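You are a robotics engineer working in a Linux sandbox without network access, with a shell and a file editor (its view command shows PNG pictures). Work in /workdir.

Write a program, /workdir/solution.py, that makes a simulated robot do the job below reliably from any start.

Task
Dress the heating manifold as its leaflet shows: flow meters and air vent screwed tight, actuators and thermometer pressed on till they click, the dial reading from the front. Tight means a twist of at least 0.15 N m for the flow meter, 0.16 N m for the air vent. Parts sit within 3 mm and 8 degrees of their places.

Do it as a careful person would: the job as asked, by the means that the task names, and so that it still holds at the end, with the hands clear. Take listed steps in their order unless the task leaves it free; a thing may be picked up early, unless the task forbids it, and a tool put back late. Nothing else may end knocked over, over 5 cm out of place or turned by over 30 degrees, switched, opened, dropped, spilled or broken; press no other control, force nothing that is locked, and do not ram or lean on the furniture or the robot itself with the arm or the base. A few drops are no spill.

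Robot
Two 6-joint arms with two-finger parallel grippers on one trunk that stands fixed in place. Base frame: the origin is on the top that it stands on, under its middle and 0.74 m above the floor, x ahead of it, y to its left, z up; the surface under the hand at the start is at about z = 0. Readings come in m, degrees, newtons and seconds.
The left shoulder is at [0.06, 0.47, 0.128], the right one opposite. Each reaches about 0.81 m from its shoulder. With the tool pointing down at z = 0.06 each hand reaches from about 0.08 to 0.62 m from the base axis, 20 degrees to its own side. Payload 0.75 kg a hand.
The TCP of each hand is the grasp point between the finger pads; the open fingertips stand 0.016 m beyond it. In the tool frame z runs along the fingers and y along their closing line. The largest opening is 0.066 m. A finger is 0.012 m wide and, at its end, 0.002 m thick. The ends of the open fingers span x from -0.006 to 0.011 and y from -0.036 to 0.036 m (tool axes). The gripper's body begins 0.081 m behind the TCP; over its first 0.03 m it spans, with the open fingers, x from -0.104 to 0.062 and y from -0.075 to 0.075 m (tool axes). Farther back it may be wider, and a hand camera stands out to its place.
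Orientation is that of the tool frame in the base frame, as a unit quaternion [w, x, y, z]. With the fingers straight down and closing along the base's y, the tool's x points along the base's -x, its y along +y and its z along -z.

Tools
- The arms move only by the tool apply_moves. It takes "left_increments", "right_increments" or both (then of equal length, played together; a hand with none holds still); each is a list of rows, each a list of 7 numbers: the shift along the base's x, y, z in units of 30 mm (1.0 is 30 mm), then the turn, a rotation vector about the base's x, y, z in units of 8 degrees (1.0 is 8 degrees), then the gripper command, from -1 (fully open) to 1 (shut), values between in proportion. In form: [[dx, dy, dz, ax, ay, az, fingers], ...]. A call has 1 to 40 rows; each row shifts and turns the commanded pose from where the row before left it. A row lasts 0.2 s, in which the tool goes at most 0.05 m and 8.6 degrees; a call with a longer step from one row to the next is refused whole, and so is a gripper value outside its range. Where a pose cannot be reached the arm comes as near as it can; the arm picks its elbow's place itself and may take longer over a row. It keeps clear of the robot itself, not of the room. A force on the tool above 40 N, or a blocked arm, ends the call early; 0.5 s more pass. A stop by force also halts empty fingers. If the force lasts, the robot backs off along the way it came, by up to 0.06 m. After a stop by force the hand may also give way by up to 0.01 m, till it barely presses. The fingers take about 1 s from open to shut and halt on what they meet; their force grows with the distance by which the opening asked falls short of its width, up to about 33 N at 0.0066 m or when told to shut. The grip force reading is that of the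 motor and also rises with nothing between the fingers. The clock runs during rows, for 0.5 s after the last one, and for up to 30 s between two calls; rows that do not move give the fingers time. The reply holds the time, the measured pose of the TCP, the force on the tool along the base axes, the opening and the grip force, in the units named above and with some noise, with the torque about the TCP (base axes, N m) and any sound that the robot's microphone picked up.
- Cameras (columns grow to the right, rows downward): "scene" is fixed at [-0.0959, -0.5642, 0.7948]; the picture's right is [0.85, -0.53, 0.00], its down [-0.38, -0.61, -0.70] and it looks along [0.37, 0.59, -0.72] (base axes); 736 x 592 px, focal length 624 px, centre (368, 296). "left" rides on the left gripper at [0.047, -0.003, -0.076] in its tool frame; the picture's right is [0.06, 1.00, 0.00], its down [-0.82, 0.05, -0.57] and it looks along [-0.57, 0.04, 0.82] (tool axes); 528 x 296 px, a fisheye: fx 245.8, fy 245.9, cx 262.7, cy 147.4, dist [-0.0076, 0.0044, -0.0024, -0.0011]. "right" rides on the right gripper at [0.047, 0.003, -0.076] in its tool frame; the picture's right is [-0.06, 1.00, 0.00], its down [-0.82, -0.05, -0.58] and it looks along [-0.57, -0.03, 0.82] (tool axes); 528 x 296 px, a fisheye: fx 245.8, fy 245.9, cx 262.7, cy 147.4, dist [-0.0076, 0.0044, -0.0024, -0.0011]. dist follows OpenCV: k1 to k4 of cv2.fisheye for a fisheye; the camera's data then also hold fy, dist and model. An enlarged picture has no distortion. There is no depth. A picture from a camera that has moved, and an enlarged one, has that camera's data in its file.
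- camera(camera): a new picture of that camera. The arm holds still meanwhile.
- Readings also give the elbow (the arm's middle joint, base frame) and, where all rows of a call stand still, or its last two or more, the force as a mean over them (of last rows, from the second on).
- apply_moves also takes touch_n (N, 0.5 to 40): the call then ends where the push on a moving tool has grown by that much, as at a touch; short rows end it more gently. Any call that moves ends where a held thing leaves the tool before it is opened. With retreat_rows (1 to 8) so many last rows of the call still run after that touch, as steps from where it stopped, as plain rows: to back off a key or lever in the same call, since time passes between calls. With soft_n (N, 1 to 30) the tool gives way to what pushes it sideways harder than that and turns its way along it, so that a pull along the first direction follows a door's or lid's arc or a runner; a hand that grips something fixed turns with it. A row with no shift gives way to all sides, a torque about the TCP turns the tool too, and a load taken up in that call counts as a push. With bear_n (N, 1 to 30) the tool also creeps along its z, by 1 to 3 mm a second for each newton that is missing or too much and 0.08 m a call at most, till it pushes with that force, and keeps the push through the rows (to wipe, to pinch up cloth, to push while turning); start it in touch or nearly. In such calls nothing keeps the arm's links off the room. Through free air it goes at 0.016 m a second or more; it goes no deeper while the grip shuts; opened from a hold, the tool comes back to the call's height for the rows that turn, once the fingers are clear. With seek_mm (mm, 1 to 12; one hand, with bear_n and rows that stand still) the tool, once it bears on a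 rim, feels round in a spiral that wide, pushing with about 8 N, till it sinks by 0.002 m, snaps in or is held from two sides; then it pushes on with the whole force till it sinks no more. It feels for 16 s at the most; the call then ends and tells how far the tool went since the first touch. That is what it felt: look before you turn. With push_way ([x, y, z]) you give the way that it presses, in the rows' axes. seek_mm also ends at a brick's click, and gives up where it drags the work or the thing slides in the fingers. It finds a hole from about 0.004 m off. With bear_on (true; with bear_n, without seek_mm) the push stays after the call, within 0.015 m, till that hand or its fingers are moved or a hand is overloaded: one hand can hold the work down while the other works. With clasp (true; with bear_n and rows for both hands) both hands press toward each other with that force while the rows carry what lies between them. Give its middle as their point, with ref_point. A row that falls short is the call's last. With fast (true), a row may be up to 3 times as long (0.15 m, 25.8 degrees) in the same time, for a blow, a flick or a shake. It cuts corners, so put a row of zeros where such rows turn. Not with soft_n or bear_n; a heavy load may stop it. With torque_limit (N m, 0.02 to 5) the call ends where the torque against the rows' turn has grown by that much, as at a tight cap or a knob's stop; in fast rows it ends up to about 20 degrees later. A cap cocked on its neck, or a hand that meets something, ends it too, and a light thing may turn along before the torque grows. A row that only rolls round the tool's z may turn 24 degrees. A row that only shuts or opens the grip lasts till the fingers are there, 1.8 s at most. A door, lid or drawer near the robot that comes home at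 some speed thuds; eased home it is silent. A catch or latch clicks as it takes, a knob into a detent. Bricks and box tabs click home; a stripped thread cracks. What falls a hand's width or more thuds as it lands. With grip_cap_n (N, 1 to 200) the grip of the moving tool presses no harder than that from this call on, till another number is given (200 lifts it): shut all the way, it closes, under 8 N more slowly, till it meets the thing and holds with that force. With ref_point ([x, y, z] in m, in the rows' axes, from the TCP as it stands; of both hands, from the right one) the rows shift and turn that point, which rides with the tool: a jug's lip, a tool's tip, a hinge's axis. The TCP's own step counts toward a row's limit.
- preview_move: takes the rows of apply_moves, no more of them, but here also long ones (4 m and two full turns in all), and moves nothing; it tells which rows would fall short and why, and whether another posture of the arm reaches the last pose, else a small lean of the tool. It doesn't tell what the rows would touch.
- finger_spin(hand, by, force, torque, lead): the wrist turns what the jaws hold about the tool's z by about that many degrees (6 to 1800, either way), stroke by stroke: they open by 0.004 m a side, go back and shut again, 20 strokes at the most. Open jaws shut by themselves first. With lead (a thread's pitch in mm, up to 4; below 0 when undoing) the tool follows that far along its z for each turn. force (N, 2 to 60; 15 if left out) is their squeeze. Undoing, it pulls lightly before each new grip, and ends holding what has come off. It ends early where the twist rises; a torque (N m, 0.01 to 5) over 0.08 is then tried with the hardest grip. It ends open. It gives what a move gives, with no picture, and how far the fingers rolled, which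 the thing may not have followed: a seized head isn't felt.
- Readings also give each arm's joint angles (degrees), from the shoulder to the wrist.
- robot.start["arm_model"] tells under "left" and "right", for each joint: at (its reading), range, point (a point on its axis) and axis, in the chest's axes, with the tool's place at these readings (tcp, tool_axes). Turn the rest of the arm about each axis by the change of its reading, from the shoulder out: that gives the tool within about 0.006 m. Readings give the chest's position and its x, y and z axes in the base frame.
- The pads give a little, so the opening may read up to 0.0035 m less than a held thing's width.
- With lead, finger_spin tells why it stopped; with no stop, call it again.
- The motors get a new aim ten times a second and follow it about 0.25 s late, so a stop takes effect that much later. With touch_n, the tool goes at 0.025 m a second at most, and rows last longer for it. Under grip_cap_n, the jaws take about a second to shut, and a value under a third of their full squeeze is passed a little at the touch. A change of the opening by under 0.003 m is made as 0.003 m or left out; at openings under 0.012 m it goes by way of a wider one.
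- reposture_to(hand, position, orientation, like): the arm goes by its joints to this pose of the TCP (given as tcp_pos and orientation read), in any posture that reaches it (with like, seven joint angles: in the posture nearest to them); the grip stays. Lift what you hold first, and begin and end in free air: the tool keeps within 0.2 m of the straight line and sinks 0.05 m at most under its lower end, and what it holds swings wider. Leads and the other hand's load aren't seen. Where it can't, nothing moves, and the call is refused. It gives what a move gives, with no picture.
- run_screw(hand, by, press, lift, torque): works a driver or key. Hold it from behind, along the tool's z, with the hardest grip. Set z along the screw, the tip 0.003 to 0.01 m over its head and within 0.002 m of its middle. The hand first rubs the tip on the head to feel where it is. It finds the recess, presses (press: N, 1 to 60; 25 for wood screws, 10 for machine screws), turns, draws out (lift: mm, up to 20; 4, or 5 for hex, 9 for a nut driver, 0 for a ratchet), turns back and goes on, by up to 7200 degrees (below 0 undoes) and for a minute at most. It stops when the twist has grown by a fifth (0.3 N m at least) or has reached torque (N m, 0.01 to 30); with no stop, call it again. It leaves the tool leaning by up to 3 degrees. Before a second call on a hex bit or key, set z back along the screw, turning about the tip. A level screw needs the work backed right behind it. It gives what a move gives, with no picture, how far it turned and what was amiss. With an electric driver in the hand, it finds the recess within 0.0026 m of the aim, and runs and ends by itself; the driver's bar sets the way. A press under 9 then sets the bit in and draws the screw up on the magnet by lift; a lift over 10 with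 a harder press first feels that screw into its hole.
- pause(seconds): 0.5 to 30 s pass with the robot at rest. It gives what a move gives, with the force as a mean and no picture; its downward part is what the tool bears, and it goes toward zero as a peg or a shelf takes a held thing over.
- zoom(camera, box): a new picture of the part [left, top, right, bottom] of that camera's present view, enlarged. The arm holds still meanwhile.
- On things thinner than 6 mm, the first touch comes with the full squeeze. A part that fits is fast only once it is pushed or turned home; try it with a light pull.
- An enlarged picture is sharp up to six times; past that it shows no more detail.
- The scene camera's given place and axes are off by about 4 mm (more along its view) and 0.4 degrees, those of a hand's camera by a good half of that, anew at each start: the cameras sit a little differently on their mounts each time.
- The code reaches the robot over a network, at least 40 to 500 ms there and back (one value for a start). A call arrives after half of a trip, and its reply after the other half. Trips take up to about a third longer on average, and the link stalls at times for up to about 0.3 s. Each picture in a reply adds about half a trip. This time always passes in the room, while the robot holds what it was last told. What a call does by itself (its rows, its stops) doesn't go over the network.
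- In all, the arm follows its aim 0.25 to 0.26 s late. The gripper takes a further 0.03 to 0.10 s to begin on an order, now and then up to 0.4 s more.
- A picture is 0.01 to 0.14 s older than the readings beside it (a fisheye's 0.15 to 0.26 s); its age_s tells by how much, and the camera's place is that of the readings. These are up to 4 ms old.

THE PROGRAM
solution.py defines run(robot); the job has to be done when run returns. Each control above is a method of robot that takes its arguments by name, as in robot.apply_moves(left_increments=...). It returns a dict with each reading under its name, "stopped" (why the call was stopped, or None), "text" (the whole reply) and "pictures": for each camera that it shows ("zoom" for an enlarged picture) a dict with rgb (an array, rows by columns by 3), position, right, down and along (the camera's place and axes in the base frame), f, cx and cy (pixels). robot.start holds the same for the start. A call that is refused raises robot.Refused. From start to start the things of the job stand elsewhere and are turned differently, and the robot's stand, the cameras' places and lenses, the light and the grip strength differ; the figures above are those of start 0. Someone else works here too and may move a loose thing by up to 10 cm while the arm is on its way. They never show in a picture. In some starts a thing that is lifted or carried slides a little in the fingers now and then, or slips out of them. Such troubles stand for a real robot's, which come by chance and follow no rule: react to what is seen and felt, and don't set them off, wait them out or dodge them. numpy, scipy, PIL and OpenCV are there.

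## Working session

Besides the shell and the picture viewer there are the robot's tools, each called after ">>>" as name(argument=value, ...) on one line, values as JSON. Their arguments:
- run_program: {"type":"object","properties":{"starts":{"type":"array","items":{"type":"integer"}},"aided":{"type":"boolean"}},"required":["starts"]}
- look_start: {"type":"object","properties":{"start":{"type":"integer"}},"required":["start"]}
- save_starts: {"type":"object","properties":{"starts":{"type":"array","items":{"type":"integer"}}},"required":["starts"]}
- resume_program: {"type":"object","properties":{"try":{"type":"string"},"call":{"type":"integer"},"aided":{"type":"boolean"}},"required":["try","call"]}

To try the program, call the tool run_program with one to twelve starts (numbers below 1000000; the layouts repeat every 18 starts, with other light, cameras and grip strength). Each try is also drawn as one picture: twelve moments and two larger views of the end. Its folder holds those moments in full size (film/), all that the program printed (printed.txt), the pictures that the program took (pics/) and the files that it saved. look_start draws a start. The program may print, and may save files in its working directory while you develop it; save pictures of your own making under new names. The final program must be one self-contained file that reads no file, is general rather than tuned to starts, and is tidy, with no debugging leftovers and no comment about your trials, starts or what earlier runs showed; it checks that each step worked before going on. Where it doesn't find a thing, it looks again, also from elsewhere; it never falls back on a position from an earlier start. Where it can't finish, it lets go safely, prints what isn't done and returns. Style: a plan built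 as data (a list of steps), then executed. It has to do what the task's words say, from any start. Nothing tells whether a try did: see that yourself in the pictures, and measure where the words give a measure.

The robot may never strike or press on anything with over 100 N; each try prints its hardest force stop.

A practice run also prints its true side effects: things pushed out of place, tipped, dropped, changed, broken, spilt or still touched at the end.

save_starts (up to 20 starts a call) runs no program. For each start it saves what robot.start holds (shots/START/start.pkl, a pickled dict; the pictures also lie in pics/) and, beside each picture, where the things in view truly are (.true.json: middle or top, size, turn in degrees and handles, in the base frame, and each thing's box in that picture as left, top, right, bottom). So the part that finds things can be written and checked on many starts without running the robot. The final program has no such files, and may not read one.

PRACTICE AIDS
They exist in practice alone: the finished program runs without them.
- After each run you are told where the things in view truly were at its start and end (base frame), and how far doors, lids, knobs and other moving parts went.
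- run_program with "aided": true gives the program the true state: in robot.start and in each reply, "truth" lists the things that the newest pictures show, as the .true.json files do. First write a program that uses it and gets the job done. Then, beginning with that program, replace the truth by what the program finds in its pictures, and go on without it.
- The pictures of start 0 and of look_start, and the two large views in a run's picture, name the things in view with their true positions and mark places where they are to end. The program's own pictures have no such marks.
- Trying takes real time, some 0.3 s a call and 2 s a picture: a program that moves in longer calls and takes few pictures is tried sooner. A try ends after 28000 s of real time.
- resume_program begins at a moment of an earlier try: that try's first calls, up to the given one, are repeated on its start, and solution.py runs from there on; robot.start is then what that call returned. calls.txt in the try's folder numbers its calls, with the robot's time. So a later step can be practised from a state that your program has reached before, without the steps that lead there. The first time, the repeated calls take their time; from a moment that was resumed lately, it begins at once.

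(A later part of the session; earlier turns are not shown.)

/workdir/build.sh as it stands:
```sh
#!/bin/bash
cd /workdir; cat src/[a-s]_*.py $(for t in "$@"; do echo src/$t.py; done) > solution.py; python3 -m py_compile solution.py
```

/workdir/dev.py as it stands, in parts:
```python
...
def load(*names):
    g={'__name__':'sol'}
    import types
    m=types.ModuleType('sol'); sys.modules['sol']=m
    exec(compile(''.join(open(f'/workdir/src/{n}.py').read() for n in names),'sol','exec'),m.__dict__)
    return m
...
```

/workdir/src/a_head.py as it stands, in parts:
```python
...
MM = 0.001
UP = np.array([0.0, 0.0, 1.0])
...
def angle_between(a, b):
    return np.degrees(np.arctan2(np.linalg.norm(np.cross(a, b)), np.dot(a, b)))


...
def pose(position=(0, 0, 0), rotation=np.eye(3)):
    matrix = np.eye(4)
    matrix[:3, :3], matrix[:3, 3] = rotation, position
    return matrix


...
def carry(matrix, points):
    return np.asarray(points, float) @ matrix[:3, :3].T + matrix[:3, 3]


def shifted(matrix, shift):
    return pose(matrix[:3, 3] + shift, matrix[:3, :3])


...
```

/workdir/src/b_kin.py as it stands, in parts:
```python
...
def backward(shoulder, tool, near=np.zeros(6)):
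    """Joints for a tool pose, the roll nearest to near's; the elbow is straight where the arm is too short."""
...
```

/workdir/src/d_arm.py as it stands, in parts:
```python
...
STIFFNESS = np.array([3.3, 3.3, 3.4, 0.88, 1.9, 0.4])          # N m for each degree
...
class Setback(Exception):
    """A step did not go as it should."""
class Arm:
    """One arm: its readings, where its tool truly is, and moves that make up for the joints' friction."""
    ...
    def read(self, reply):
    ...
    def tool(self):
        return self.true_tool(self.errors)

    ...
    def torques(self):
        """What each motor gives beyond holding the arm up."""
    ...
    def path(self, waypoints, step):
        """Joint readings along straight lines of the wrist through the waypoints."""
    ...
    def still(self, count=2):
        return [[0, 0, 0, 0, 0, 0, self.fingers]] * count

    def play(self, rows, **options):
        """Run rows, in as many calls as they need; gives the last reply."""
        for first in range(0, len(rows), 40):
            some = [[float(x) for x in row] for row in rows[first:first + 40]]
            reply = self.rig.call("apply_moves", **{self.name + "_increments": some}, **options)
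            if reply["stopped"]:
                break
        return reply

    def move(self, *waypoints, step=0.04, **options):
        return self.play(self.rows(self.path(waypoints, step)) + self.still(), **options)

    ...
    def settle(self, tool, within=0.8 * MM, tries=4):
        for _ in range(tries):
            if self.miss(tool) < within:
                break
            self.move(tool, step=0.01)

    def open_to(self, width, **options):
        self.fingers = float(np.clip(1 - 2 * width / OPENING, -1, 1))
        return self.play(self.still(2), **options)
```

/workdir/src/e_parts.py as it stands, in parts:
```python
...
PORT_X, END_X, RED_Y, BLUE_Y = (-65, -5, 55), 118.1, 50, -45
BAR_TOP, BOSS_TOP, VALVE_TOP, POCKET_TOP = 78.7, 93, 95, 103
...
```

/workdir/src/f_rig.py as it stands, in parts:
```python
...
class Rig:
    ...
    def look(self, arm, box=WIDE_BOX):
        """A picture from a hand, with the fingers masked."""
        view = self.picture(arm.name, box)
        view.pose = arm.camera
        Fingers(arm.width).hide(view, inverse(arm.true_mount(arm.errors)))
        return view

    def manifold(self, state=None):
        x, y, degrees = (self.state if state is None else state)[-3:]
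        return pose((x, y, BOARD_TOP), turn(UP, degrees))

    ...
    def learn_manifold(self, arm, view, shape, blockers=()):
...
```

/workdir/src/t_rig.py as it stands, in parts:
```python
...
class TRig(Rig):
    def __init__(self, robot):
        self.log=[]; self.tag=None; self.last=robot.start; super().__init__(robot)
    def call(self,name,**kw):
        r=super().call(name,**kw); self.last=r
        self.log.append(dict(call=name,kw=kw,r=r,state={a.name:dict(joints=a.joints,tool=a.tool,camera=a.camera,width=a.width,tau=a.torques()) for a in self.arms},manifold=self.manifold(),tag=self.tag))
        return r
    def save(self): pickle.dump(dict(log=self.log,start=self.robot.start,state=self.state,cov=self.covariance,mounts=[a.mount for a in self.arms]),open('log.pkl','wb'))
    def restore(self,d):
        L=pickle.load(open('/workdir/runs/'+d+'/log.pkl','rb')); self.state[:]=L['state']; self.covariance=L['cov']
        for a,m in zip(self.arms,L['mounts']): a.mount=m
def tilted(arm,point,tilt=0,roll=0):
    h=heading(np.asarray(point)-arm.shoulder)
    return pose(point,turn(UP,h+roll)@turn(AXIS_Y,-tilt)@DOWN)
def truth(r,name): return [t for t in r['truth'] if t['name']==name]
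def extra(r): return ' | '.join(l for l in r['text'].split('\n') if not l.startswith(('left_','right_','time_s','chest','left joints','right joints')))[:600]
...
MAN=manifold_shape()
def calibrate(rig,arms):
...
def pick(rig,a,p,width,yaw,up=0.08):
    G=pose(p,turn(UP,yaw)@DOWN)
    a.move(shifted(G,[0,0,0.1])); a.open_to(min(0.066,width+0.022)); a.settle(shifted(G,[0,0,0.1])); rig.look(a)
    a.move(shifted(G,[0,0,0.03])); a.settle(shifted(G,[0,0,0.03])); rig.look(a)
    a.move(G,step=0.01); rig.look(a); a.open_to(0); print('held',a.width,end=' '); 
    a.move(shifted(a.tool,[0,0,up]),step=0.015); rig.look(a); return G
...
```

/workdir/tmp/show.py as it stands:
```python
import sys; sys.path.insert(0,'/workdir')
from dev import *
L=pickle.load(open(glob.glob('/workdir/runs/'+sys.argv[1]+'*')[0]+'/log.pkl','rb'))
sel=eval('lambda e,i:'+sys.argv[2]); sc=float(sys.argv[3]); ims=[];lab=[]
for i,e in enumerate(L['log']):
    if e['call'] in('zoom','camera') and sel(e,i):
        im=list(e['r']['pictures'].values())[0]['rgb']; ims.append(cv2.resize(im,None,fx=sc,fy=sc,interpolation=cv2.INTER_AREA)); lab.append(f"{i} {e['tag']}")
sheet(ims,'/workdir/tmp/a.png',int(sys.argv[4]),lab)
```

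```bash
cd /workdir; python3 - <<'E'
import pickle
L=pickle.load(open('runs/011_start12/log.pkl','rb'))
seen=set()
for i,e in enumerate(L['log']):
    t=e['r']['text']
    if 'reach' in t or 'short' in t:
        print(i,repr(t[:1500])); print([k for k in e['r']]); break
print(repr(L['log'][5]['r']['text']))
E
cat runs/011_start12/calls.txt | head -20; ls runs/011_start12
```

```text
128 "time_s: 242.6\nleft_tcp_pos: [0.1603, 0.0915, 0.1264]\nleft_orientation: [0.013, 0.679, 0.734, 0.028]\nleft_wrist_force: [-2.2, 10.2, -1.6]\nleft_moment: [0.28, 0.2, 0.04]\nleft_width: 0.0658\nleft_finger_force: 0.0\nleft_joint angles: [76.9, 9.2, 0.0, 98.1, -3.6, 73.4, -7.7]\nleft_elbow: [0.0841, 0.3661, 0.4149]\nleft hand out of reach, approached as far as the arm can: row 12 (row 12: the arm would meet the robot's body; short by 0.028 m and 5.0 degrees)\nright_tcp_pos: [0.3179, -0.4719, 0.2557]\nright_orientation: [-0.001, -0.011, 0.999, -0.03]\nright_wrist_force: [3.0, 1.2, -0.1]\nright_moment: [-0.01, 0.02, 0.07]\nright_width: 0.0654\nright_finger_force: 0.0\nright_joint angles: [2.1, -18.9, 0.0, 104.3, -3.4, 94.8, 0.5]\nright_elbow: [0.019, -0.4721, 0.431]\nleft joints allow a turn about the tool's z of: [160.0, -180.0]\nchest position: [-0.0002, 0.0, 0.128]\nchest axes: [[1.0, 0.0, 0.0], [0.0, 1.0, 0.0], [0.0, 0.0, 1.0]]"
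['stopped', 'text', 'time_s', 'left_tcp_pos', 'left_orientation', 'left_wrist_force', 'left_moment', 'left_width', 'left_finger_force', 'left_joint angles', 'left_elbow', 'left hand out of reach, approached as far as the arm can', 'right_tcp_pos', 'right_orientation', 'right_wrist_force', 'right_moment', 'right_width', 'right_finger_force', 'right_joint angles', 'right_elbow', "left joints allow a turn about the tool's z of", 'chest position', 'chest axes', 'truth', 'pictures']
"time_s: 16.1\nleft_tcp_pos: [0.2294, 0.0309, 0.1885]\nleft_orientation: [0.026, 0.172, 0.985, 0.019]\nleft_wrist_force: [-5.3, 14.9, -6.1]\nleft_mean force: [-4.44, 13.18, -4.74]\nleft_moment: [-0.35, 0.0, -0.07]\nleft_width: 0.0659\nleft_finger_force: 0.0\nleft_joint angles: [70.5, 23.0, 0.0, 65.7, -3.7, 91.7, 50.5]\nleft_elbow: [0.1169, 0.308, 0.381]\nright_tcp_pos: [0.3174, -0.4703, 0.2506]\nright_orientation: [-0.006, 0.0, 1.0, 0.007]\nright_wrist_force: [-2.0, 0.8, 1.6]\nright_mean force: [-1.61, 0.32, 1.7]\nright_moment: [-0.01, 0.2, -0.02]\nright_width: 0.0659\nright_finger_force: 0.1\nright_joint angles: [-0.6, -18.7, 0.0, 105.0, 0.8, 94.4, -0.6]\nright_elbow: [0.02, -0.4701, 0.431]\nleft joints allow a turn about the tool's z of: [220.0, -120.0]\nchest position: [-0.0002, 0.0, 0.128]\nchest axes: [[1.0, 0.0, 0.0], [0.0, 1.0, 0.0], [0.0, 0.0, 1.0]]"
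1 4.0 s apply_moves
2 8.5 s apply_moves
3 8.6 s zoom
4 12.0 s apply_moves
5 12.1 s zoom
6 16.1 s apply_moves
7 16.2 s zoom
8 19.6 s apply_moves
9 19.8 s zoom
10 23.2 s apply_moves
11 23.4 s zoom
12 26.8 s apply_moves
13 26.9 s zoom
14 30.9 s apply_moves
15 31.0 s zoom
16 35.0 s apply_moves
17 35.1 s zoom
18 38.6 s apply_moves
19 42.3 s apply_moves
20 43.5 s apply_moves
calls.txt
film
film.png
log.pkl
pics
printed.txt
solution.py
```

```bash
cd /workdir; python3 tmp/show.py 011 "e['tag']=='adapter ring' and e['call']=='zoom'" 0.9 3; ls tmp
```

```text
F.pkl
P.pkl
P3.pkl
a.png
an1.py
an2.py
an3.py
b.png
cal.py
cal2.pkl
cal2.py
cal3.py
cal4.py
err.py
fing.py
fing2.py
fr.py
layouts.png
man.py
placed.pkl
placed2.pkl
r2.py
ruler.py
scenes0.png
scenes1.png
scenes2.png
show.py
tri.py
v1.py
v2.py
v3.py
```

View /workdir/tmp/a.png

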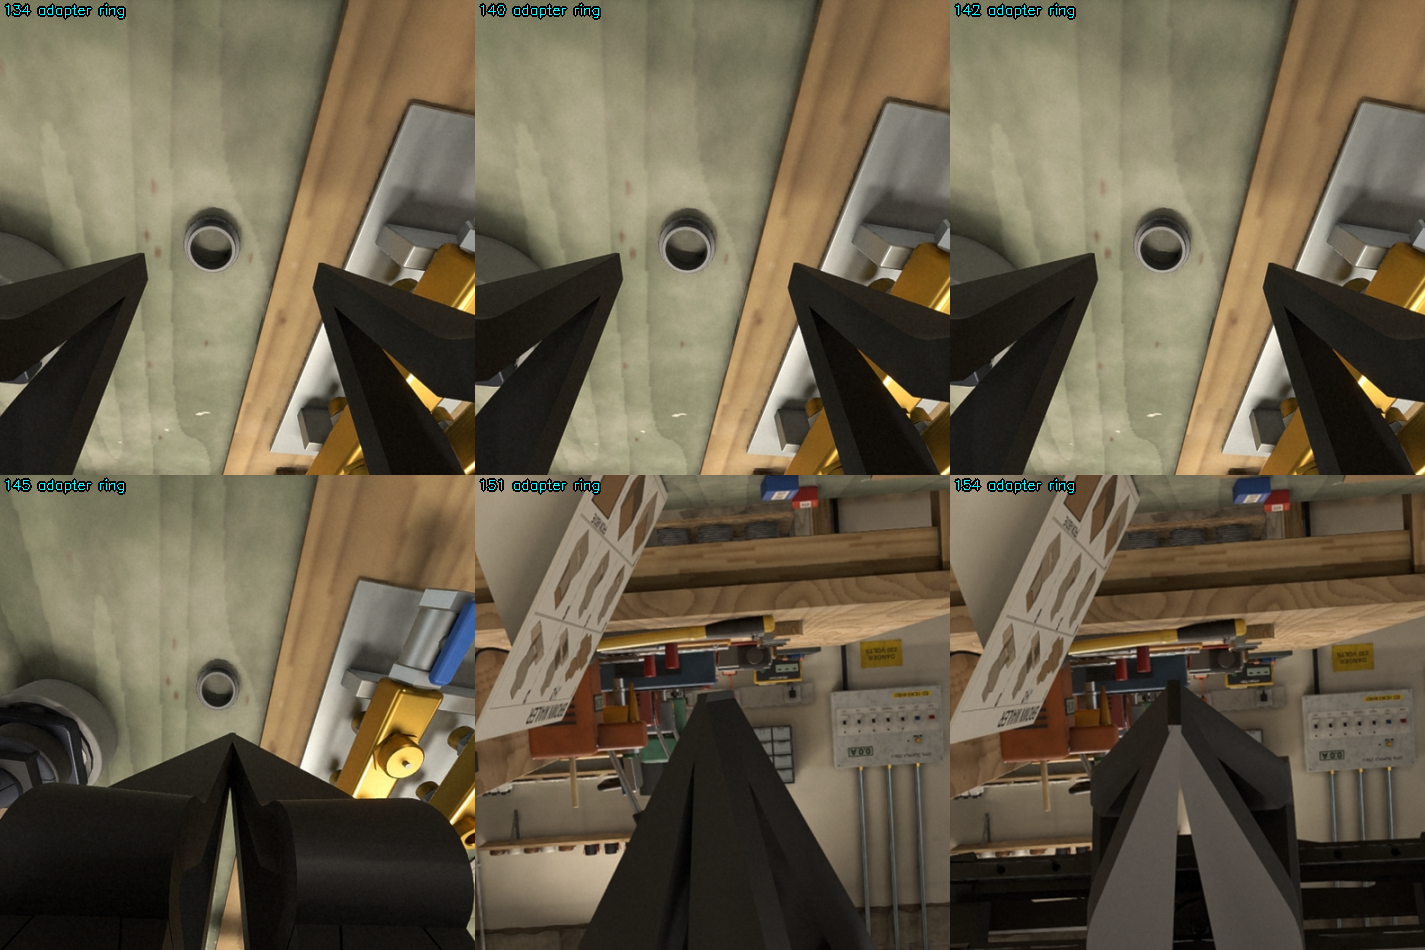

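```bash
cd /workdir; python3 - <<'E'
import re
s=open('src/d_arm.py').read()
s=s.replace('''            if reply["stopped"]:
                break
''','''            if "out of reach" in reply["text"]:
                raise Setback(f"the {self.name} arm fell short")
            if reply["stopped"]:
                break
''')
open('src/d_arm.py','w').write(s)
E
cat >> src/t_rig.py <<'E'
def port(rig,k):
    xy=[(PORT_X[0],RED_Y,BOSS_TOP),(PORT_X[1],RED_Y,BOSS_TOP),(PORT_X[2],RED_Y,BOSS_TOP),(END_X,RED_Y,BOSS_TOP),(PORT_X[0],BLUE_Y,VALVE_TOP),(PORT_X[1],BLUE_Y,VALVE_TOP),(PORT_X[2],BLUE_Y,VALVE_TOP),(END_X,BLUE_Y,POCKET_TOP)][k]
    return carry(rig.manifold(),np.array(xy)*MM)
def near(rig,name,p):
    ts=truth(rig.last,name)
    if not ts: return None
    t=min(ts,key=lambda t:np.linalg.norm(np.array(t['centre'])-p))
    return (np.round(np.array(t['centre'])*1000).tolist(),t['yaw'],t['tilt'],t['foot_top_z'])
def st(rig,a,name,msg=''):
    T=a.tool; print(msg,T[:3,3]*1000,'tilt %.1f'%angle_between(T[:3,2],-UP),'F',a.force,'w %.1f'%(a.width*1000),near(rig,name,T[:3,3]),rig.last['stopped'],extra(rig.last))
E
sed -i 's/^def extra(r).*/def extra(r): return " | ".join(l for l in r["text"].split("\\n") if not l.startswith(("left_","right_","time_s","chest","left joints","right joints")))[:500]/' src/t_rig.py
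cat > src/t6.py <<'E'
def run(robot):
    rig=TRig(robot); a,b=rig.right,rig.left
    try:
        calibrate(rig,rig.arms)
        name='flow meter'; t=truth(robot.start,name)[0]; rig.tag=name
        G=pick(rig,a,[*t['centre'][:2],0.047],0.026,90); st(rig,a,name,'picked')
        P=port(rig,2); print('port',P*1000)
        H=tilted(a,P+[0,0,0.033+0.03],0,-20)
        a.move(shifted(a.tool,[0,0,0.07]),shifted(H,[0,0,0.04]),H); a.settle(H); print(rig.learn_manifold(a,rig.look(a),MAN).support); st(rig,a,name,'hover')
        H=shifted(H,[0,0,-0.025]); a.move(H,step=0.01); a.settle(H); rig.look(a); st(rig,a,name,'low')
        for k in range(5):
            H=shifted(H,[0,0,-0.003]); a.move(H,step=0.01); st(rig,a,name,'down')
            if k>=2: rig.look(a); st(rig,a,name,'  seen')
        for k in range(3):
            rig.call('finger_spin',hand='right',by=360,force=15,torque=0.2,lead=1.34); st(rig,a,name,'spin'); rig.look(a); st(rig,a,name,'  seen')
    finally: rig.save()
E
./build.sh t_rig t6
```

```text
(no output)
```

>>> run_program(starts=[12], aided=true)

```text
start 12: the program ran to its end; ended at 216 s after 60 calls; force stops 0; side effects: none; picture: runs/012_start12/film.png
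truly, at the start (base frame, m): heating manifold middle [0.325, -0.005, 0.061], turned -90.0 degrees; adapter ring middle [0.146, 0.065, 0.008], turned 144.0 degrees; adapter ring middle [0.216, 0.421, 0.015], turned 7.0 degrees; adapter ring middle [0.182, 0.256, 0.013], turned 152.0 degrees; actuator middle [0.386, 0.374, 0.03], turned -134.0 degrees; actuator middle [0.385, 0.275, 0.036], turned -90.0 degrees; actuator middle [0.385, 0.2, 0.036], turned -90.0 degrees; flow meter middle [0.395, -0.23, 0.049], turned -90.0 degrees; flow meter middle [0.395, -0.29, 0.049], turned -90.0 degrees; flow meter middle [0.395, -0.35, 0.049], turned -90.0 degrees; air vent middle [0.285, -0.24, 0.046], turned -90.0 degrees; dial thermometer middle [0.285, -0.33, 0.03], turned -90.0 degrees; manifold kit board middle [0.345, -0.005, 0.017], turned -90.0 degrees; manifold leaflet middle [0.642, 0.059, 0.133], turned -97.0 degrees
truly, at the end (base frame, m): heating manifold middle [0.325, -0.005, 0.061], turned -90.0 degrees; adapter ring middle [0.146, 0.065, 0.008], turned 144.0 degrees; adapter ring middle [0.216, 0.421, 0.015], turned 7.0 degrees; adapter ring middle [0.182, 0.256, 0.013], turned 152.0 degrees; actuator middle [0.383, 0.372, 0.03], turned -156.0 degrees; actuator middle [0.385, 0.275, 0.036], turned -90.0 degrees; actuator middle [0.385, 0.2, 0.036], turned -90.0 degrees; flow meter middle [0.375, -0.06, 0.129], turned -19.0 degrees; flow meter middle [0.395, -0.29, 0.049], turned -90.0 degrees; flow meter middle [0.395, -0.35, 0.049], turned -90.0 degrees; air vent middle [0.285, -0.24, 0.046], turned -90.0 degrees; dial thermometer middle [0.285, -0.33, 0.03], turned -90.0 degrees; manifold kit board middle [0.345, -0.005, 0.017], turned -90.0 degrees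; manifold leaflet middle [0.642, 0.059, 0.133], turned -97.0 degrees; wax tin middle [0.23, 0.635, 0.01], turned -90.0 degrees; yellow carton middle [0.265, 0.715, 0.009], turned -84.0 degrees
truly, parts that move: brown mailer right inner wall turns from 90 (shut) to 0 (open) degrees: 0 at the start, 0 to 0 on the way, 0 at the end; brown mailer right lid wing turns from 90 (shut) to 0 (open) degrees: 0 at the start, 0 to 0 on the way, 0 at the end
02. ]
0.7245989304812834
hover [377.1 -60.3 165. ] tilt 0.1 F [ 3.1  3.9 -2.6] w 24.5 ([376.0, -60.0, 168.0], -149.0, 0, [0.133, 0.203]) None 1.30 times; it has an f, cx and cy of its own
low [377.  -58.4 143.6] tilt 0.7 F [-10.3 -13.2  -4.6] w 24.5 ([376.0, -59.0, 147.0], -149.0, 1, [0.112, 0.182]) None 1.30 times; it has an f, cx and cy of its own
down [374.2 -60.3 136.5] tilt 0.3 F [10.1 16.1  2.3] w 24.5 ([373.0, -60.0, 140.0], -149.0, 0, [0.105, 0.174]) None 
down [375.1 -61.5 133.9] tilt 0.4 F [10.9 14.9  2.7] w 24.5 ([374.0, -62.0, 137.0], -149.0, 1, [0.102, 0.172]) None 
down [376.1 -60.1 127. ] tilt 0.3 F [5.5 5.1 2.8] w 24.5 ([375.0, -60.0, 130.0], -149.0, 0, [0.096, 0.165]) None 
  seen [376.1 -60.1 127. ] tilt 0.3 F [5.5 5.1 2.8] w 24.5 ([375.0, -60.0, 130.0], -149.0, 0, [0.096, 0.165]) None 1.30 times; it has an f, cx and cy of its own
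down [376.1 -60.1 127.1] tilt 0.0 F [ -8.7 -12.1  -5.8] w 24.5 ([375.0, -60.0, 130.0], -149.0, 0, [0.096, 0.165]) None 
  seen [376.1 -60.1 127.1] tilt 0.0 F [ -8.7 -12.1  -5.8] w 24.5 ([375.0, -60.0, 130.0], -149.0, 0, [0.096, 0.165]) None 1.30 times; it has an f, cx and cy of its own
down [376.1 -60.1 127. ] tilt 0.0 F [ 3.6  4.2 -0.6] w 24.5 ([375.0, -60.0, 130.0], -149.0, 0, [0.096, 0.165]) None 
  seen [376.1 -60.1 127. ] tilt 0.0 F [ 3.6  4.2 -0.6] w 24.5 ([375.0, -60.0, 130.0], -149.0, 0, [0.096, 0.165]) None 1.30 times; it has an f, cx and cy of its own
spin [375.1 -61.3 128. ] tilt 0.3 F [3.9 6.3 4.4] w 25.0 ([375.0, -60.0, 130.0], 80.0, 0, [0.095, 0.164]) the arm has no room for the strokes fingers rolled: 133.0 | strokes: 5 | stopped: the arm has no room for the strokes
  seen [375.1 -61.3 128. ] tilt 0.3 F [3.9 6.3 4.4] w 25.0 ([375.0, -60.0, 130.0], 80.0, 0, [0.095, 0.164]) None 1.30 times; it has an f, cx and cy of its own
spin [375.2 -61.4 128.4] tilt 1.1 F [4.  6.7 3.8] w 25.0 ([375.0, -60.0, 130.0], 80.0, 0, [0.095, 0.164]) the arm has no room for the strokes fingers rolled: 3.0 | strokes: 3 | stopped: the arm has no room for the strokes
  seen [375.2 -61.4 128.4] tilt 1.1 F [4.  6.7 3.8] w 25.0 ([375.0, -60.0, 130.0], 80.0, 0, [0.095, 0.164]) None 1.30 times; it has an f, cx and cy of its own
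spin [375.9 -61.3 124.4] tilt 1.3 F [0.5 0.1 0.2] w 65.9 ([375.0, -60.0, 129.0], -19.0, 0, [0.095, 0.164]) None fingers rolled: 101.0 | strokes: 3
  seen [375.9 -61.3 124.4] tilt 1.3 F [0.5 0.1 0.2] w 65.9 ([375.0, -60.0, 129.0], -19.0, 0, [0.095, 0.164]) None 1.30 times; it has an f, cx and cy of its own
```

```bash
cd /workdir; cat runs/012_start12/printed.txt | head -8; python3 - <<'E'
import pickle
L=pickle.load(open('runs/012_start12/log.pkl','rb'))
for i,e in enumerate(L['log']):
    if e['call']=='finger_spin':
        print(i,L['log'][i-2]['r'].get('right_joint angles'),L['log'][i-2]['r']['time_s']); print('\n'.join(l for l in e['r']['text'].split('\n') if not l.startswith(('left','chest'))))
E
```

```text
left [100.   87.7  93.   87.3] [ 1.   0.3 -0.  -3.4 -0.4  1. ] [-1.4  2.8 -0.1  2.4  0.1 -1.4]
right [100.   85.3  79.6  87.9] [-0.9 -0.2 -0.2  2.7 -0.5 -0.2] [-1.3 -2.3  0.1  2.9 -4.3  0.4]
held 0.0245 picked [ 395.9 -228.4  127.7] tilt 0.4 F [ 1.5  1.1 -7.8] w 24.5 ([395.0, -229.0, 130.0], -91.0, 0, [0.095, 0.164]) None 1.30 times; it has an f, cx and cy of its own
port [375.1 -60.  102. ]
0.7245989304812834
hover [377.1 -60.3 165. ] tilt 0.1 F [ 3.1  3.9 -2.6] w 24.5 ([376.0, -60.0, 168.0], -149.0, 0, [0.133, 0.203]) None 1.30 times; it has an f, cx and cy of its own
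low [377.  -58.4 143.6] tilt 0.7 F [-10.3 -13.2  -4.6] w 24.5 ([376.0, -59.0, 147.0], -149.0, 1, [0.112, 0.182]) None 1.30 times; it has an f, cx and cy of its own
down [374.2 -60.3 136.5] tilt 0.3 F [10.1 16.1  2.3] w 24.5 ([373.0, -60.0, 140.0], -149.0, 0, [0.105, 0.174]) None 
54 [53.3, 35.1, 0.0, 57.8, -2.8, 88.0, 20.2] 83.8
time_s: 123.3
right_tcp_pos: [0.3761, -0.0616, 0.1253]
right_orientation: [0.023, 0.875, 0.484, 0.002]
right_wrist_force: [3.9, 6.3, 4.4]
right_moment: [-0.5, -0.06, 0.02]
right_width: 0.025
right_finger_force: 12.6
right_joint angles: [53.2, 34.8, 0.0, 58.2, -2.5, 87.9, 175.4]
right_elbow: [0.192, -0.294, 0.3408]
fingers rolled: 133.0
strokes: 5
stopped: the arm has no room for the strokes
56 [53.2, 34.8, 0.0, 58.2, -2.5, 87.9, 175.4] 123.3
time_s: 149.8
right_tcp_pos: [0.3761, -0.0617, 0.1255]
right_orientation: [0.016, 0.877, 0.481, 0.0]
right_wrist_force: [4.0, 6.7, 3.8]
right_moment: [-0.48, -0.08, 0.01]
right_width: 0.025
right_finger_force: 13.0
right_joint angles: [52.9, 34.6, 0.0, 58.4, -1.6, 87.7, 175.4]
right_elbow: [0.192, -0.295, 0.341]
fingers rolled: 3.0
strokes: 3
stopped: the arm has no room for the strokes
58 [52.9, 34.6, 0.0, 58.4, -1.6, 87.7, 175.4] 149.8
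time_s: 215.8
right_tcp_pos: [0.3768, -0.0617, 0.1215]
right_orientation: [0.015, 0.835, 0.55, -0.002]
right_wrist_force: [0.5, 0.1, 0.2]
right_mean force: [-0.13, 0.27, -0.78]
right_moment: [0.01, 0.01, 0.0]
right_width: 0.0659
right_finger_force: 0.1
right_joint angles: [52.8, 34.8, 0.0, 58.9, -1.5, 87.0, 166.2]
right_elbow: [0.193, -0.2949, 0.341]
fingers rolled: 101.0
strokes: 3
```

View /workdir/runs/012_start12/film.png

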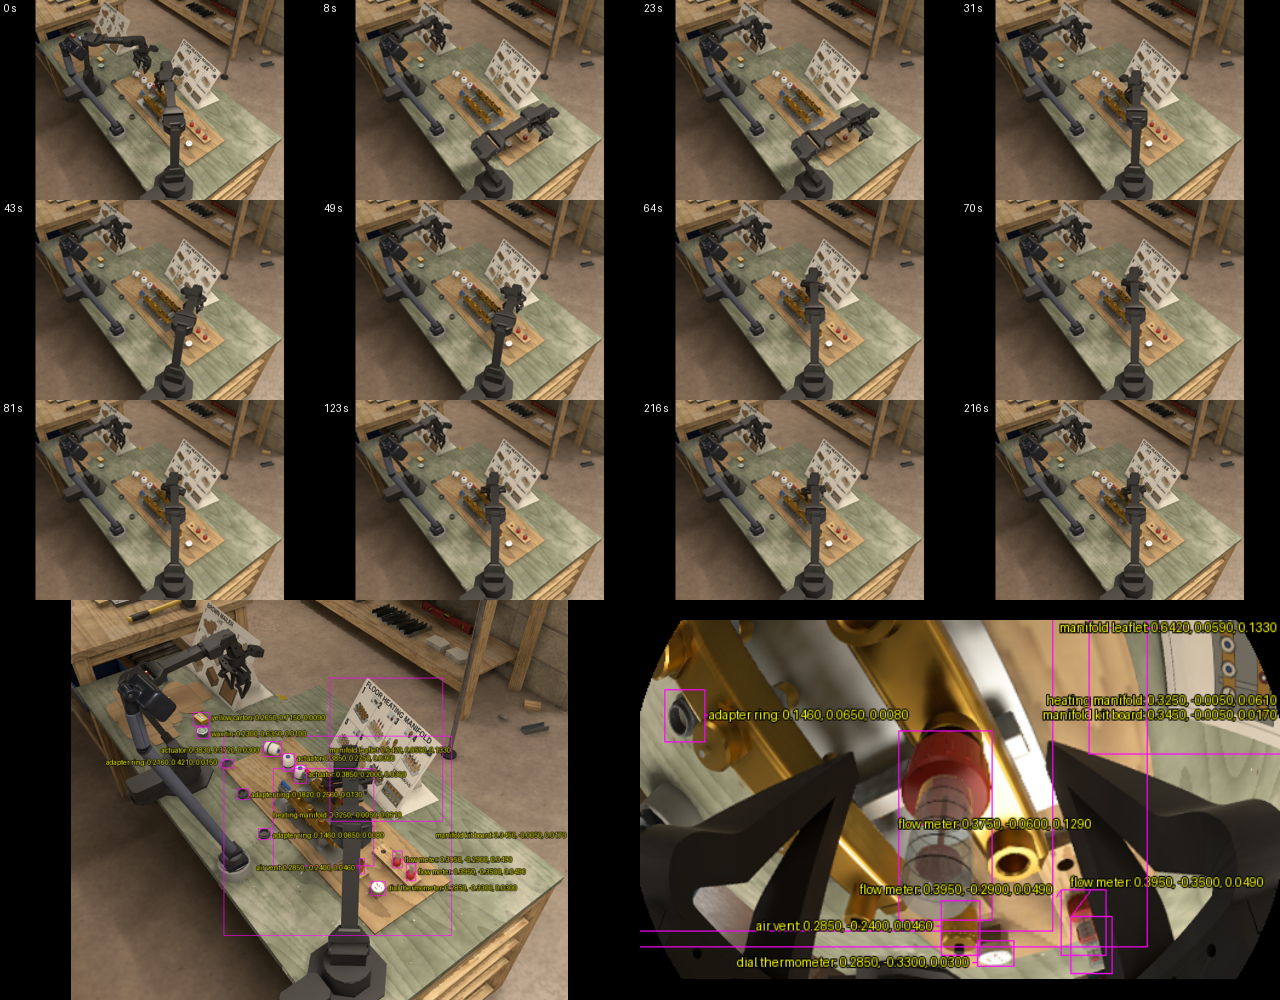

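```bash
cd /workdir; tail -12 runs/012_start12/calls.txt; cat >> src/t_rig.py <<'E'
def roll_rows(a,deg,each=20):
    n=int(np.ceil(abs(deg)/each)); z=a.reading[:3,2]
    return [[0,0,0,*(z*deg/n/8),a.fingers]]*n
E
cat > src/t7.py <<'E'
def run(robot):
    rig=TRig(robot); a,b=rig.right,rig.left; rig.restore('012_start12'); name='flow meter'; a.fingers=1
    try:
        rig.look(a); tot=0
        for s in range(5):
            while a.joints[5]<160:
                j=a.joints[5]; r=a.play(roll_rows(a,min(80,165-j),8),torque_limit=0.2); tot+=a.joints[5]-j
                print(s,'%.0f %.0f'%(a.joints[5],tot),'mz %.2f'%(a.moment@a.reading[:3,2]),a.force,a.tool[:3,3]*1000,near(rig,name,a.tool[:3,3]),r['stopped'],extra(r))
                if r['stopped']: break
            if r['stopped']: break
            a.open_to(0.034); a.play(roll_rows(a,-160-a.joints[5],8)); a.open_to(0); print('regrip',a.width,a.tool[:3,3]*1000,r['time_s'])
        for k in range(8):
            r=a.play(roll_rows(a,1.0)+a.still()); print('%.1f'%a.joints[5],'mz %.2f'%(a.moment@a.reading[:3,2]),near(rig,name,a.tool[:3,3]),extra(r))
    finally: rig.save()
E
sed -i 's/^    def __init__(self, robot):\n        self.log/&/' src/t_rig.py; ./build.sh t_rig t7; grep -n "start\[" src/*.py | head
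```

```text
49 80.8 s apply_moves
50 81.0 s zoom
51 82.3 s apply_moves
52 82.4 s zoom
53 83.8 s apply_moves
54 83.9 s zoom
55 123.3 s finger_spin
56 123.4 s zoom
57 149.8 s finger_spin
58 149.9 s zoom
59 215.8 s finger_spin
60 215.9 s zoom
src/c_fit.py:123:        closest = -np.sum(start[..., :2] * ray[..., :2], -1) / flat
src/c_fit.py:124:        chord = closest ** 2 - (np.sum(start[..., :2] ** 2, -1) - half[..., 0] ** 2) / flat
src/c_fit.py:271:    starts.sort(key=lambda start: -start[0])
src/d_arm.py:22:        self.shoulder = np.array(start["arm_model"][name]["point"][1]) + start["chest position"]
src/d_arm.py:24:        self.mount = inverse(self.reading) @ View(start["pictures"][name]).pose
src/d_arm.py:77:            swing = np.abs(end - start)[3:].max() / 5 + abs(end[0] - start[0]) / 12
src/t1.py:4:    T=robot.start['truth']
```

```bash
cd /workdir; python3 - <<'E'
s=open('src/t_rig.py').read()
s=s.replace('''    def __init__(self, robot):
        self.log=[]; self.tag=None; self.last=robot.start; super().__init__(robot)
''','''    def __init__(self, robot, src=None):
        self.log=[]; self.tag=None; self.last=robot.start; self.first=robot.start
        if src:
            self.first=pickle.load(open('/workdir/runs/'+src+'/log.pkl','rb'))['start']
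        class R: start=self.first
        super().__init__(R); self.robot=robot
        if src:
            self.restore(src); self.call('pause',seconds=0.5)
''').replace("start=self.robot.start,","start=self.first,")
open('src/t_rig.py','w').write(s)
E
sed -i "s/rig=TRig(robot); a,b=rig.right,rig.left; rig.restore('012_start12');/rig=TRig(robot,'012_start12'); a,b=rig.right,rig.left;/" src/t7.py; ./build.sh t_rig t7
```

```text
(no output)
```

>>> resume_program(try="012_start12", call=53, aided=true)

```text
start 12: the program ran to its end; ended at 116 s after 17 calls; force stops 0; side effects: heat bars is still touched; heat meter0 is still touched; picture: runs/013_start12/film.png
truly, at the start (base frame, m): heating manifold middle [0.325, -0.005, 0.061], turned -90.0 degrees; adapter ring middle [0.146, 0.065, 0.008], turned 144.0 degrees; adapter ring middle [0.216, 0.421, 0.015], turned 7.0 degrees; adapter ring middle [0.182, 0.256, 0.013], turned 152.0 degrees; actuator middle [0.386, 0.374, 0.03], turned -134.0 degrees; actuator middle [0.385, 0.275, 0.036], turned -90.0 degrees; actuator middle [0.385, 0.2, 0.036], turned -90.0 degrees; flow meter middle [0.395, -0.23, 0.049], turned -90.0 degrees; flow meter middle [0.395, -0.29, 0.049], turned -90.0 degrees; flow meter middle [0.395, -0.35, 0.049], turned -90.0 degrees; air vent middle [0.285, -0.24, 0.046], turned -90.0 degrees; dial thermometer middle [0.285, -0.33, 0.03], turned -90.0 degrees; manifold kit board middle [0.345, -0.005, 0.017], turned -90.0 degrees; manifold leaflet middle [0.642, 0.059, 0.133], turned -97.0 degrees
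truly, at the end (base frame, m): heating manifold middle [0.325, -0.005, 0.061], turned -90.0 degrees; adapter ring middle [0.146, 0.065, 0.008], turned 144.0 degrees; adapter ring middle [0.216, 0.421, 0.015], turned 7.0 degrees; adapter ring middle [0.182, 0.256, 0.013], turned 152.0 degrees; actuator middle [0.383, 0.372, 0.03], turned -156.0 degrees; actuator middle [0.385, 0.275, 0.036], turned -90.0 degrees; actuator middle [0.385, 0.2, 0.036], turned -90.0 degrees; flow meter middle [0.375, -0.06, 0.129], turned -37.0 degrees; flow meter middle [0.395, -0.29, 0.049], turned -90.0 degrees; flow meter middle [0.395, -0.35, 0.049], turned -90.0 degrees; air vent middle [0.285, -0.24, 0.046], turned -90.0 degrees; dial thermometer middle [0.285, -0.33, 0.03], turned -90.0 degrees; manifold kit board middle [0.345, -0.005, 0.017], turned -90.0 degrees; manifold leaflet middle [0.642, 0.059, 0.133], turned -97.0 degrees; wax tin middle [0.23, 0.635, 0.01], turned -90.0 degrees; yellow carton middle [0.265, 0.715, 0.009], turned -84.0 degrees
truly, parts that move: brown mailer right inner wall turns from 90 (shut) to 0 (open) degrees: 0 at the start, 0 to 0 on the way, 0 at the end; brown mailer right lid wing turns from 90 (shut) to 0 (open) degrees: 0 at the start, 0 to 0 on the way, 0 at the end
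0 100 80 mz -0.05 [-6.4 -9.  -5.8] [375.9 -60.9 126.6] ([375.0, -60.0, 130.0], 131.0, 0, [0.095, 0.164]) None 
0 165 145 mz -0.08 [-2.7 -4.7 -4.3] [375.  -60.8 126.8] ([375.0, -60.0, 130.0], 66.0, 0, [0.095, 0.164]) None 
regrip 0.0248 [373.2 -61.3 117.8] 90.2
1 -90 214 mz 0.19 [4.9 8.9 4.4] [368.8 -54.8 117.3] ([375.0, -60.0, 129.0], -28.0, 0, [0.095, 0.164]) stopped in row 10 (right hand): the torque grew by the amount asked; the commanded pose is now the measured one stopped in row 10 (right hand): the torque grew by the amount asked; the commanded pose is now the measured one
-89.7 mz 0.01 ([375.0, -60.0, 129.0], -27.0, 0, [0.095, 0.164]) 
-89.4 mz -0.15 ([375.0, -60.0, 129.0], -28.0, 0, [0.095, 0.164]) 
-88.5 mz -0.15 ([375.0, -60.0, 129.0], -30.0, 0, [0.095, 0.164]) 
-87.7 mz -0.21 ([375.0, -60.0, 129.0], -31.0, 0, [0.095, 0.164]) 
-86.8 mz -0.13 ([375.0, -60.0, 129.0], -33.0, 0, [0.095, 0.164]) 
-84.8 mz -0.00 ([375.0, -60.0, 129.0], -36.0, 0, [0.095, 0.164]) 
-84.2 mz -0.15 ([375.0, -60.0, 129.0], -36.0, 0, [0.095, 0.164]) 
-83.3 mz -0.13 ([375.0, -60.0, 129.0], -37.0, 0, [0.095, 0.164])
```

```bash
cd /workdir; cat > tmp/an4.py <<'E'
import sys; sys.path.insert(0,'/workdir')
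from dev import *
S=load('a_head','b_kin','c_fit','d_arm','e_parts','f_rig'); globals().update({k:v for k,v in S.__dict__.items() if not k.startswith('__')})
L=pickle.load(open('runs/012_start12/log.pkl','rb')); L2=pickle.load(open('runs/013_start12/log.pkl','rb'))
a=Arm(None,'right',L['start']); C=a.reading.copy()
for i,e in enumerate(L['log'][:53]+L2['log']):
    if e['call']=='apply_moves' and 'right_increments' in e['kw']:
        for r in e['kw']['right_increments']:
            C=pose(C[:3,3]+np.array(r[:3])*0.03,Rotation.from_rotvec(np.array(r[3:6])*8,degrees=True).as_matrix()@C[:3,:3])
        a.read(e['r']); qc=backward(a.shoulder,C,a.joints)
        print(i,len(e['kw']['right_increments']),a.reading[:3,3]*1000,'cmd-read',(C-a.reading)[:3,3]*1000,'dq',qc-a.joints,'tau/K',a.torques()/STIFFNESS,'res',qc-a.joints-a.torques()/STIFFNESS)
        if e['r']['stopped']: C=a.reading.copy()
E
python3 tmp/an4.py
```

```text
1 19 [ 317.1 -470.3  251.1] cmd-read [ 2.72  0.19 -5.55] dq [ 0.73  0.49  0.63 -0.89 -1.06  0.52] tau/K [-0.13  0.28  0.15  0.08 -0.18 -0.11] res [ 0.86  0.22  0.48 -0.96 -0.88  0.63]
11 13 [ 202.8 -224.8  248.6] cmd-read [ 1.71  4.71 -0.16] dq [ 1.13  0.52 -0.12 -1.49 -1.09  1.73] tau/K [ 0.01  0.11 -0.44 -0.1  -0.18 -0.07] res [ 1.11  0.41  0.33 -1.39 -0.91  1.8 ]
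13 13 [ 349.1 -109.7  183. ] cmd-read [ 2.22  2.1  -1.03] dq [ 0.33 -0.19  0.51 -0.9  -1.42  0.4 ] tau/K [ 0.13  0.58 -0.29 -0.1   0.17 -0.07] res [ 0.2  -0.77  0.8  -0.8  -1.59  0.47]
15 13 [311.9 -33.7 191. ] cmd-read [ 0.92  2.29 12.26] dq [ 0.45 -1.18 -0.13 -1.11 -0.98  0.72] tau/K [-0.03 -0.83 -0.25 -0.08 -0.16 -0.02] res [ 0.48 -0.34  0.12 -1.02 -0.82  0.74]
17 13 [ 317.6 -473.2  255. ] cmd-read [ 3.72  2.63 -2.72] dq [ 1.11  0.47  0.14 -0.72 -0.87  1.25] tau/K [-0.03  0.2  -0.48  0.09  0.17 -0.19] res [ 1.14  0.27  0.62 -0.82 -1.03  1.43]
18 16 [ 397.4 -231.3  140. ] cmd-read [2.88 4.64 0.15] dq [ 0.77 -0.13  0.18 -1.07 -1.66  0.87] tau/K [-0.02  0.25 -0.51  0.14 -0.05 -0.  ] res [ 0.79 -0.39  0.69 -1.21 -1.61  0.87]
19 2 [ 397.4 -231.   140. ] cmd-read [2.88 4.34 0.15] dq [ 0.75 -0.09  0.12 -1.09 -1.53  0.84] tau/K [-0.04  0.37 -0.35 -0.09 -0.04 -0.04] res [ 0.78 -0.46  0.48 -0.99 -1.49  0.88]
20 3 [ 394.9 -231.7  142.3] cmd-read [0.36 2.62 6.93] dq [ 0.66 -1.25  0.44 -0.87 -1.18  0.88] tau/K [ 0.02 -1.02  0.21 -0.09 -0.01  0.06] res [ 0.64 -0.23  0.23 -0.78 -1.16  0.82]
21 3 [ 395.2 -229.7  147. ] cmd-read [3.05 2.77 5.97] dq [ 0.45 -1.01  0.29 -0.87 -1.64  0.88] tau/K [-0.1  -0.4  -0.36  0.1   0.16  0.04] res [ 0.56 -0.61  0.65 -0.98 -1.79  0.84]
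22 3 [ 395.8 -231.6  143.5] cmd-read [1.77 1.5  5.97] dq [ 0.44 -1.21  0.58 -0.91 -1.5   1.03] tau/K [ 0.05 -0.97  0.23 -0.12 -0.18 -0.08] res [ 0.39 -0.25  0.35 -0.78 -1.33  1.11]
23 3 [ 396.2 -231.4  145.8] cmd-read [ 3.41  3.23 -1.16] dq [ 0.38  0.21 -0.05 -0.67 -1.22  0.74] tau/K [-0.07  0.47 -0.31  0.09  0.16  0.09] res [ 0.45 -0.26  0.25 -0.76 -1.38  0.65]
25 5 [ 395.1 -231.5   77. ] cmd-read [ 1.45  2.07 -5.8 ] dq [ 0.6   0.29  0.8  -1.15 -2.02  0.81] tau/K [ 0.03  0.49  0.33 -0.09 -0.18 -0.17] res [ 0.57 -0.2   0.47 -1.06 -1.85  0.98]
26 3 [ 395.7 -231.6   75.8] cmd-read [ 1.07  2.62 -5.99] dq [ 0.74  0.31  0.83 -1.29 -2.07  1.08] tau/K [ 0.08  0.38  0.31 -0.11 -0.17 -0.09] res [ 0.67 -0.07  0.53 -1.17 -1.9   1.16]
27 3 [ 395.5 -231.4   74.4] cmd-read [ 1.08  2.76 -5.49] dq [ 0.79  0.26  0.8  -1.37 -2.03  1.27] tau/K [ 0.05  0.48  0.32 -0.12 -0.18 -0.18] res [ 0.74 -0.21  0.48 -1.25 -1.84  1.46]
29 5 [ 394.4 -231.    44.9] cmd-read [ 1.28  2.68 -4.83] dq [ 0.69  0.33  0.59 -1.26 -1.85  1.11] tau/K [-0.    0.57  0.34 -0.11 -0.16 -0.06] res [ 0.69 -0.25  0.25 -1.15 -1.7   1.17]
31 2 [ 394.9 -230.8   44.4] cmd-read [ 0.78  2.48 -4.33] dq [ 0.66  0.27  0.56 -1.14 -1.64  1.18] tau/K [ 0.07  0.64  0.29  0.01 -0.    0.08] res [ 0.59 -0.37  0.28 -1.16 -1.64  1.1 ]
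32 8 [ 396.8 -229.6  125.5] cmd-read [3.27 3.49 7.96] dq [ 0.52 -1.42  0.52 -0.92 -2.03  0.94] tau/K [-0.   -1.   -0.53  0.1   0.16  0.01] res [ 0.52 -0.42  1.04 -1.02 -2.2   0.94]
34 24 [376.5 -59.7 151.9] cmd-read [ 0.31  1.42 13.25] dq [ 0.34 -1.24 -0.37 -0.73 -0.22  0.33] tau/K [ 0.17 -1.36  0.04  0.1  -0.19 -0.05] res [ 0.17  0.12 -0.41 -0.83 -0.03  0.38]
35 4 [376.1 -60.4 156.1] cmd-read [ 1.24  0.01 12.19] dq [ 0.12 -1.12 -0.39 -0.59 -0.06  0.18] tau/K [-0.11 -0.93 -0.07  0.11 -0.04 -0.07] res [ 0.23 -0.19 -0.31 -0.7  -0.02  0.25]
36 3 [375.9 -60.8 157.9] cmd-read [ 1.65  1.23 16.87] dq [ 0.09 -1.22 -1.11 -0.39  0.17  0.02] tau/K [-0.01 -1.29 -0.51 -0.03  0.16  0.04] res [ 0.1   0.07 -0.6  -0.36  0.01 -0.02]
37 3 [375.2 -59.8 159.1] cmd-read [ 2.39  1.31 14.77] dq [ 0.06 -0.92 -1.22 -0.49  0.17 -0.23] tau/K [-0.08 -1.17 -0.41  0.11 -0.03 -0.07] res [ 0.14  0.25 -0.81 -0.6   0.2  -0.16]
38 3 [378.1 -60.4 162.4] cmd-read [ 1.31  1.48 11.01] dq [ 0.19 -0.77 -0.75 -0.56 -0.07  0.27] tau/K [ 0.02 -0.76 -0.26 -0.02  0.01 -0.  ] res [ 0.17 -0.02 -0.49 -0.54 -0.09  0.27]
40 5 [374.5 -61.2 132.2] cmd-read [ 1.66  2.02 12.65] dq [ 0.29 -0.87 -0.9  -0.79  0.13  0.53] tau/K [ 0.03 -1.16  0.16  0.08 -0.17 -0.02] res [ 0.26  0.29 -1.06 -0.86  0.3   0.55]
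41 3 [376.8 -60.1 140.1] cmd-read [2.03 2.33 9.27] dq [ 0.32 -0.45 -0.96 -0.92  0.04  0.36] tau/K [ 0.08 -0.5   0.03  0.02 -0.22  0.  ] res [ 0.24  0.06 -0.99 -0.94  0.26  0.36]
42 3 [376.  -61.  135.5] cmd-read [ 0.96  2.22 11.42] dq [ 0.29 -0.63 -1.08 -0.59  0.38  0.14] tau/K [ 0.09 -1.01  0.17 -0.03 -0.16 -0.08] res [ 0.19  0.38 -1.25 -0.56  0.53  0.23]
43 3 [375.1 -60.5 136.1] cmd-read [3.28 3.17 3.53] dq [ 0.15  0.72 -1.91 -0.61  0.67  0.02] tau/K [-0.1   0.3  -0.11  0.14 -0.13  0.02] res [ 0.25  0.42 -1.8  -0.75  0.8  -0.  ]
44 3 [378.  -58.6 140.9] cmd-read [2.92 1.99 1.8 ] dq [ 0.14  0.66 -1.47 -0.71  0.54  0.05] tau/K [-0.06  0.46 -0.3  -0.01  0.18 -0.07] res [ 0.2   0.2  -1.17 -0.7   0.36  0.12]
46 3 [375.2 -60.6 133.8] cmd-read [2.58 1.56 9.61] dq [ 0.16 -0.56 -0.84 -0.75  0.03  0.39] tau/K [-0.23 -0.91  0.15  0.12 -0.16 -0.02] res [ 0.39  0.35 -0.99 -0.87  0.2   0.41]
47 3 [376.1 -61.8 131.3] cmd-read [2.81 1.97 8.62] dq [ 0.18 -0.51 -0.75 -0.78 -0.17  0.31] tau/K [-0.02 -0.8   0.2  -0.13 -0.16  0.05] res [ 0.2   0.3  -0.94 -0.65 -0.01  0.26]
48 3 [377.  -60.4 124.3] cmd-read [0.76 2.21 1.28] dq [ 0.31  0.69 -1.42 -0.6   0.89  0.08] tau/K [ 0.21 -0.06  0.22  0.14 -0.11  0.02] res [ 0.09  0.75 -1.64 -0.74  1.01  0.05]
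50 3 [377.  -60.4 124.4] cmd-read [2.7  2.04 1.9 ] dq [ 0.22  1.02 -2.11 -0.85  1.3   0.06] tau/K [ 0.04  0.13 -0.42 -0.03  0.28 -0.11] res [ 0.18  0.89 -1.68 -0.82  1.02  0.17]
52 3 [377.  -60.4 124.3] cmd-read [0.91 1.06 3.65] dq [ 0.31  0.06 -0.78 -0.83  0.45  0.3 ] tau/K [ 0.05 -0.4  -0.   -0.07  0.05  0.04] res [ 0.25  0.46 -0.77 -0.75  0.4   0.26]
55 10 [376.9 -61.1 124.1] cmd-read [1.01 1.76 3.85] dq [-0.17  0.61 -1.83  0.51  1.33  0.06] tau/K [ 0.   -0.11 -0.41 -0.24  0.26  0.13] res [-0.17  0.73 -1.42  0.76  1.06 -0.07]
56 9 [376.  -61.  124.4] cmd-read [1.91 1.66 3.55] dq [-0.33 -0.63  0.36  0.7  -1.1   0.07] tau/K [ 0.07 -0.31 -0.34 -0.41  0.1   0.21] res [-0.4  -0.32  0.71  1.11 -1.2  -0.13]
57 2 [376.5 -62.2 124.3] cmd-read [1.41 2.86 3.65] dq [-0.36 -0.7   0.44  1.09 -1.39 -0.2 ] tau/K [ 0.05  0.07 -0.22 -0.08  0.18 -0.06] res [-0.4  -0.77  0.66  1.16 -1.57 -0.14]
58 40 [375.4 -61.3 115.4] cmd-read [ 2.51  1.96 12.55] dq [-0.31 -2.28  1.48  0.54 -2.41 -0.63] tau/K [-0.05 -1.16  0.04 -0.11 -0.13 -0.05] res [-0.26 -1.13  1.45  0.66 -2.28 -0.58]
59 1 [374.7 -62.  115.5] cmd-read [ 3.21  2.66 12.45] dq [-0.4  -2.11  1.18  0.73 -2.38 -0.7 ] tau/K [-0.05 -0.95 -0.45  0.07  0.16 -0.06] res [-0.35 -1.16  1.63  0.66 -2.55 -0.64]
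60 2 [374.3 -61.5 115.7] cmd-read [ 3.61  2.16 12.25] dq [-0.47 -2.15  1.29  0.73 -2.45 -0.62] tau/K [ 0.01 -0.74  0.06 -0.05 -0.16 -0.2 ] res [-0.48 -1.41  1.23  0.79 -2.3  -0.42]
61 10 [370.  -54.9 115.5] cmd-read [ 7.91 -4.44 12.45] dq [-0.44 -1.73  0.73 -1.45 -0.98 11.08] tau/K [-0.12  0.36  0.63  0.25  0.36 -0.48] res [-0.32 -2.09  0.1  -1.7  -1.34 11.56]
62 3 [370.  -55.  115.5] cmd-read [0.  0.1 0. ] dq [ 0.06  0.1  -0.17 -0.14  0.15  1.08] tau/K [-0.05  0.04  0.23 -0.05  0.06 -0.03] res [ 0.11  0.06 -0.4  -0.09  0.09  1.11]
63 3 [370.  -54.9 115.6] cmd-read [ 0.   0.  -0.1] dq [-0.01  0.24 -0.4   0.03  0.4   1.74] tau/K [ 0.02  0.37  0.08 -0.05  0.2   0.37] res [-0.04 -0.13 -0.48  0.08  0.2   1.36]
64 3 [370.  -54.7 115.6] cmd-read [ 0.  -0.2 -0.1] dq [-0.    0.25 -0.41 -0.03  0.46  1.91] tau/K [0.01 0.6  0.07 0.02 0.12 0.38] res [-0.01 -0.35 -0.47 -0.05  0.35  1.52]
65 3 [369.9 -54.6 115.6] cmd-read [ 0.1 -0.3 -0.1] dq [ 0.    0.3  -0.48 -0.09  0.55  2.03] tau/K [-0.19  0.1  -0.09  0.01  0.02  0.51] res [ 0.2   0.2  -0.4  -0.09  0.52  1.52]
66 3 [370.  -54.2 115.6] cmd-read [ 0.  -0.7 -0.1] dq [ 0.01  0.25 -0.4  -0.15  0.57  2.21] tau/K [-0.01 -0.15  0.31 -0.03 -0.13  0.33] res [ 0.03  0.4  -0.7  -0.12  0.7   1.88]
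67 3 [369.9 -54.1 115.8] cmd-read [ 0.1 -0.8 -0.3] dq [-0.02  0.16 -0.2  -0.11  0.37  1.13] tau/K [0.06 0.52 0.25 0.01 0.49 0.  ] res [-0.07 -0.36 -0.45 -0.12 -0.12  1.12]
68 3 [370.  -54.  115.9] cmd-read [ 0.  -0.9 -0.4] dq [ 0.    0.2  -0.25 -0.16  0.46  1.56] tau/K [-0.12  0.15  0.08 -0.01  0.11  0.37] res [ 0.13  0.05 -0.33 -0.15  0.36  1.19]
69 3 [370.  -53.9 115.8] cmd-read [ 0.  -1.  -0.3] dq [-0.12  0.21 -0.31  0.15  0.54  1.67] tau/K [ 0.1  -0.08  0.43 -0.23 -0.05  0.32] res [-0.22  0.29 -0.74  0.38  0.58  1.35]
```

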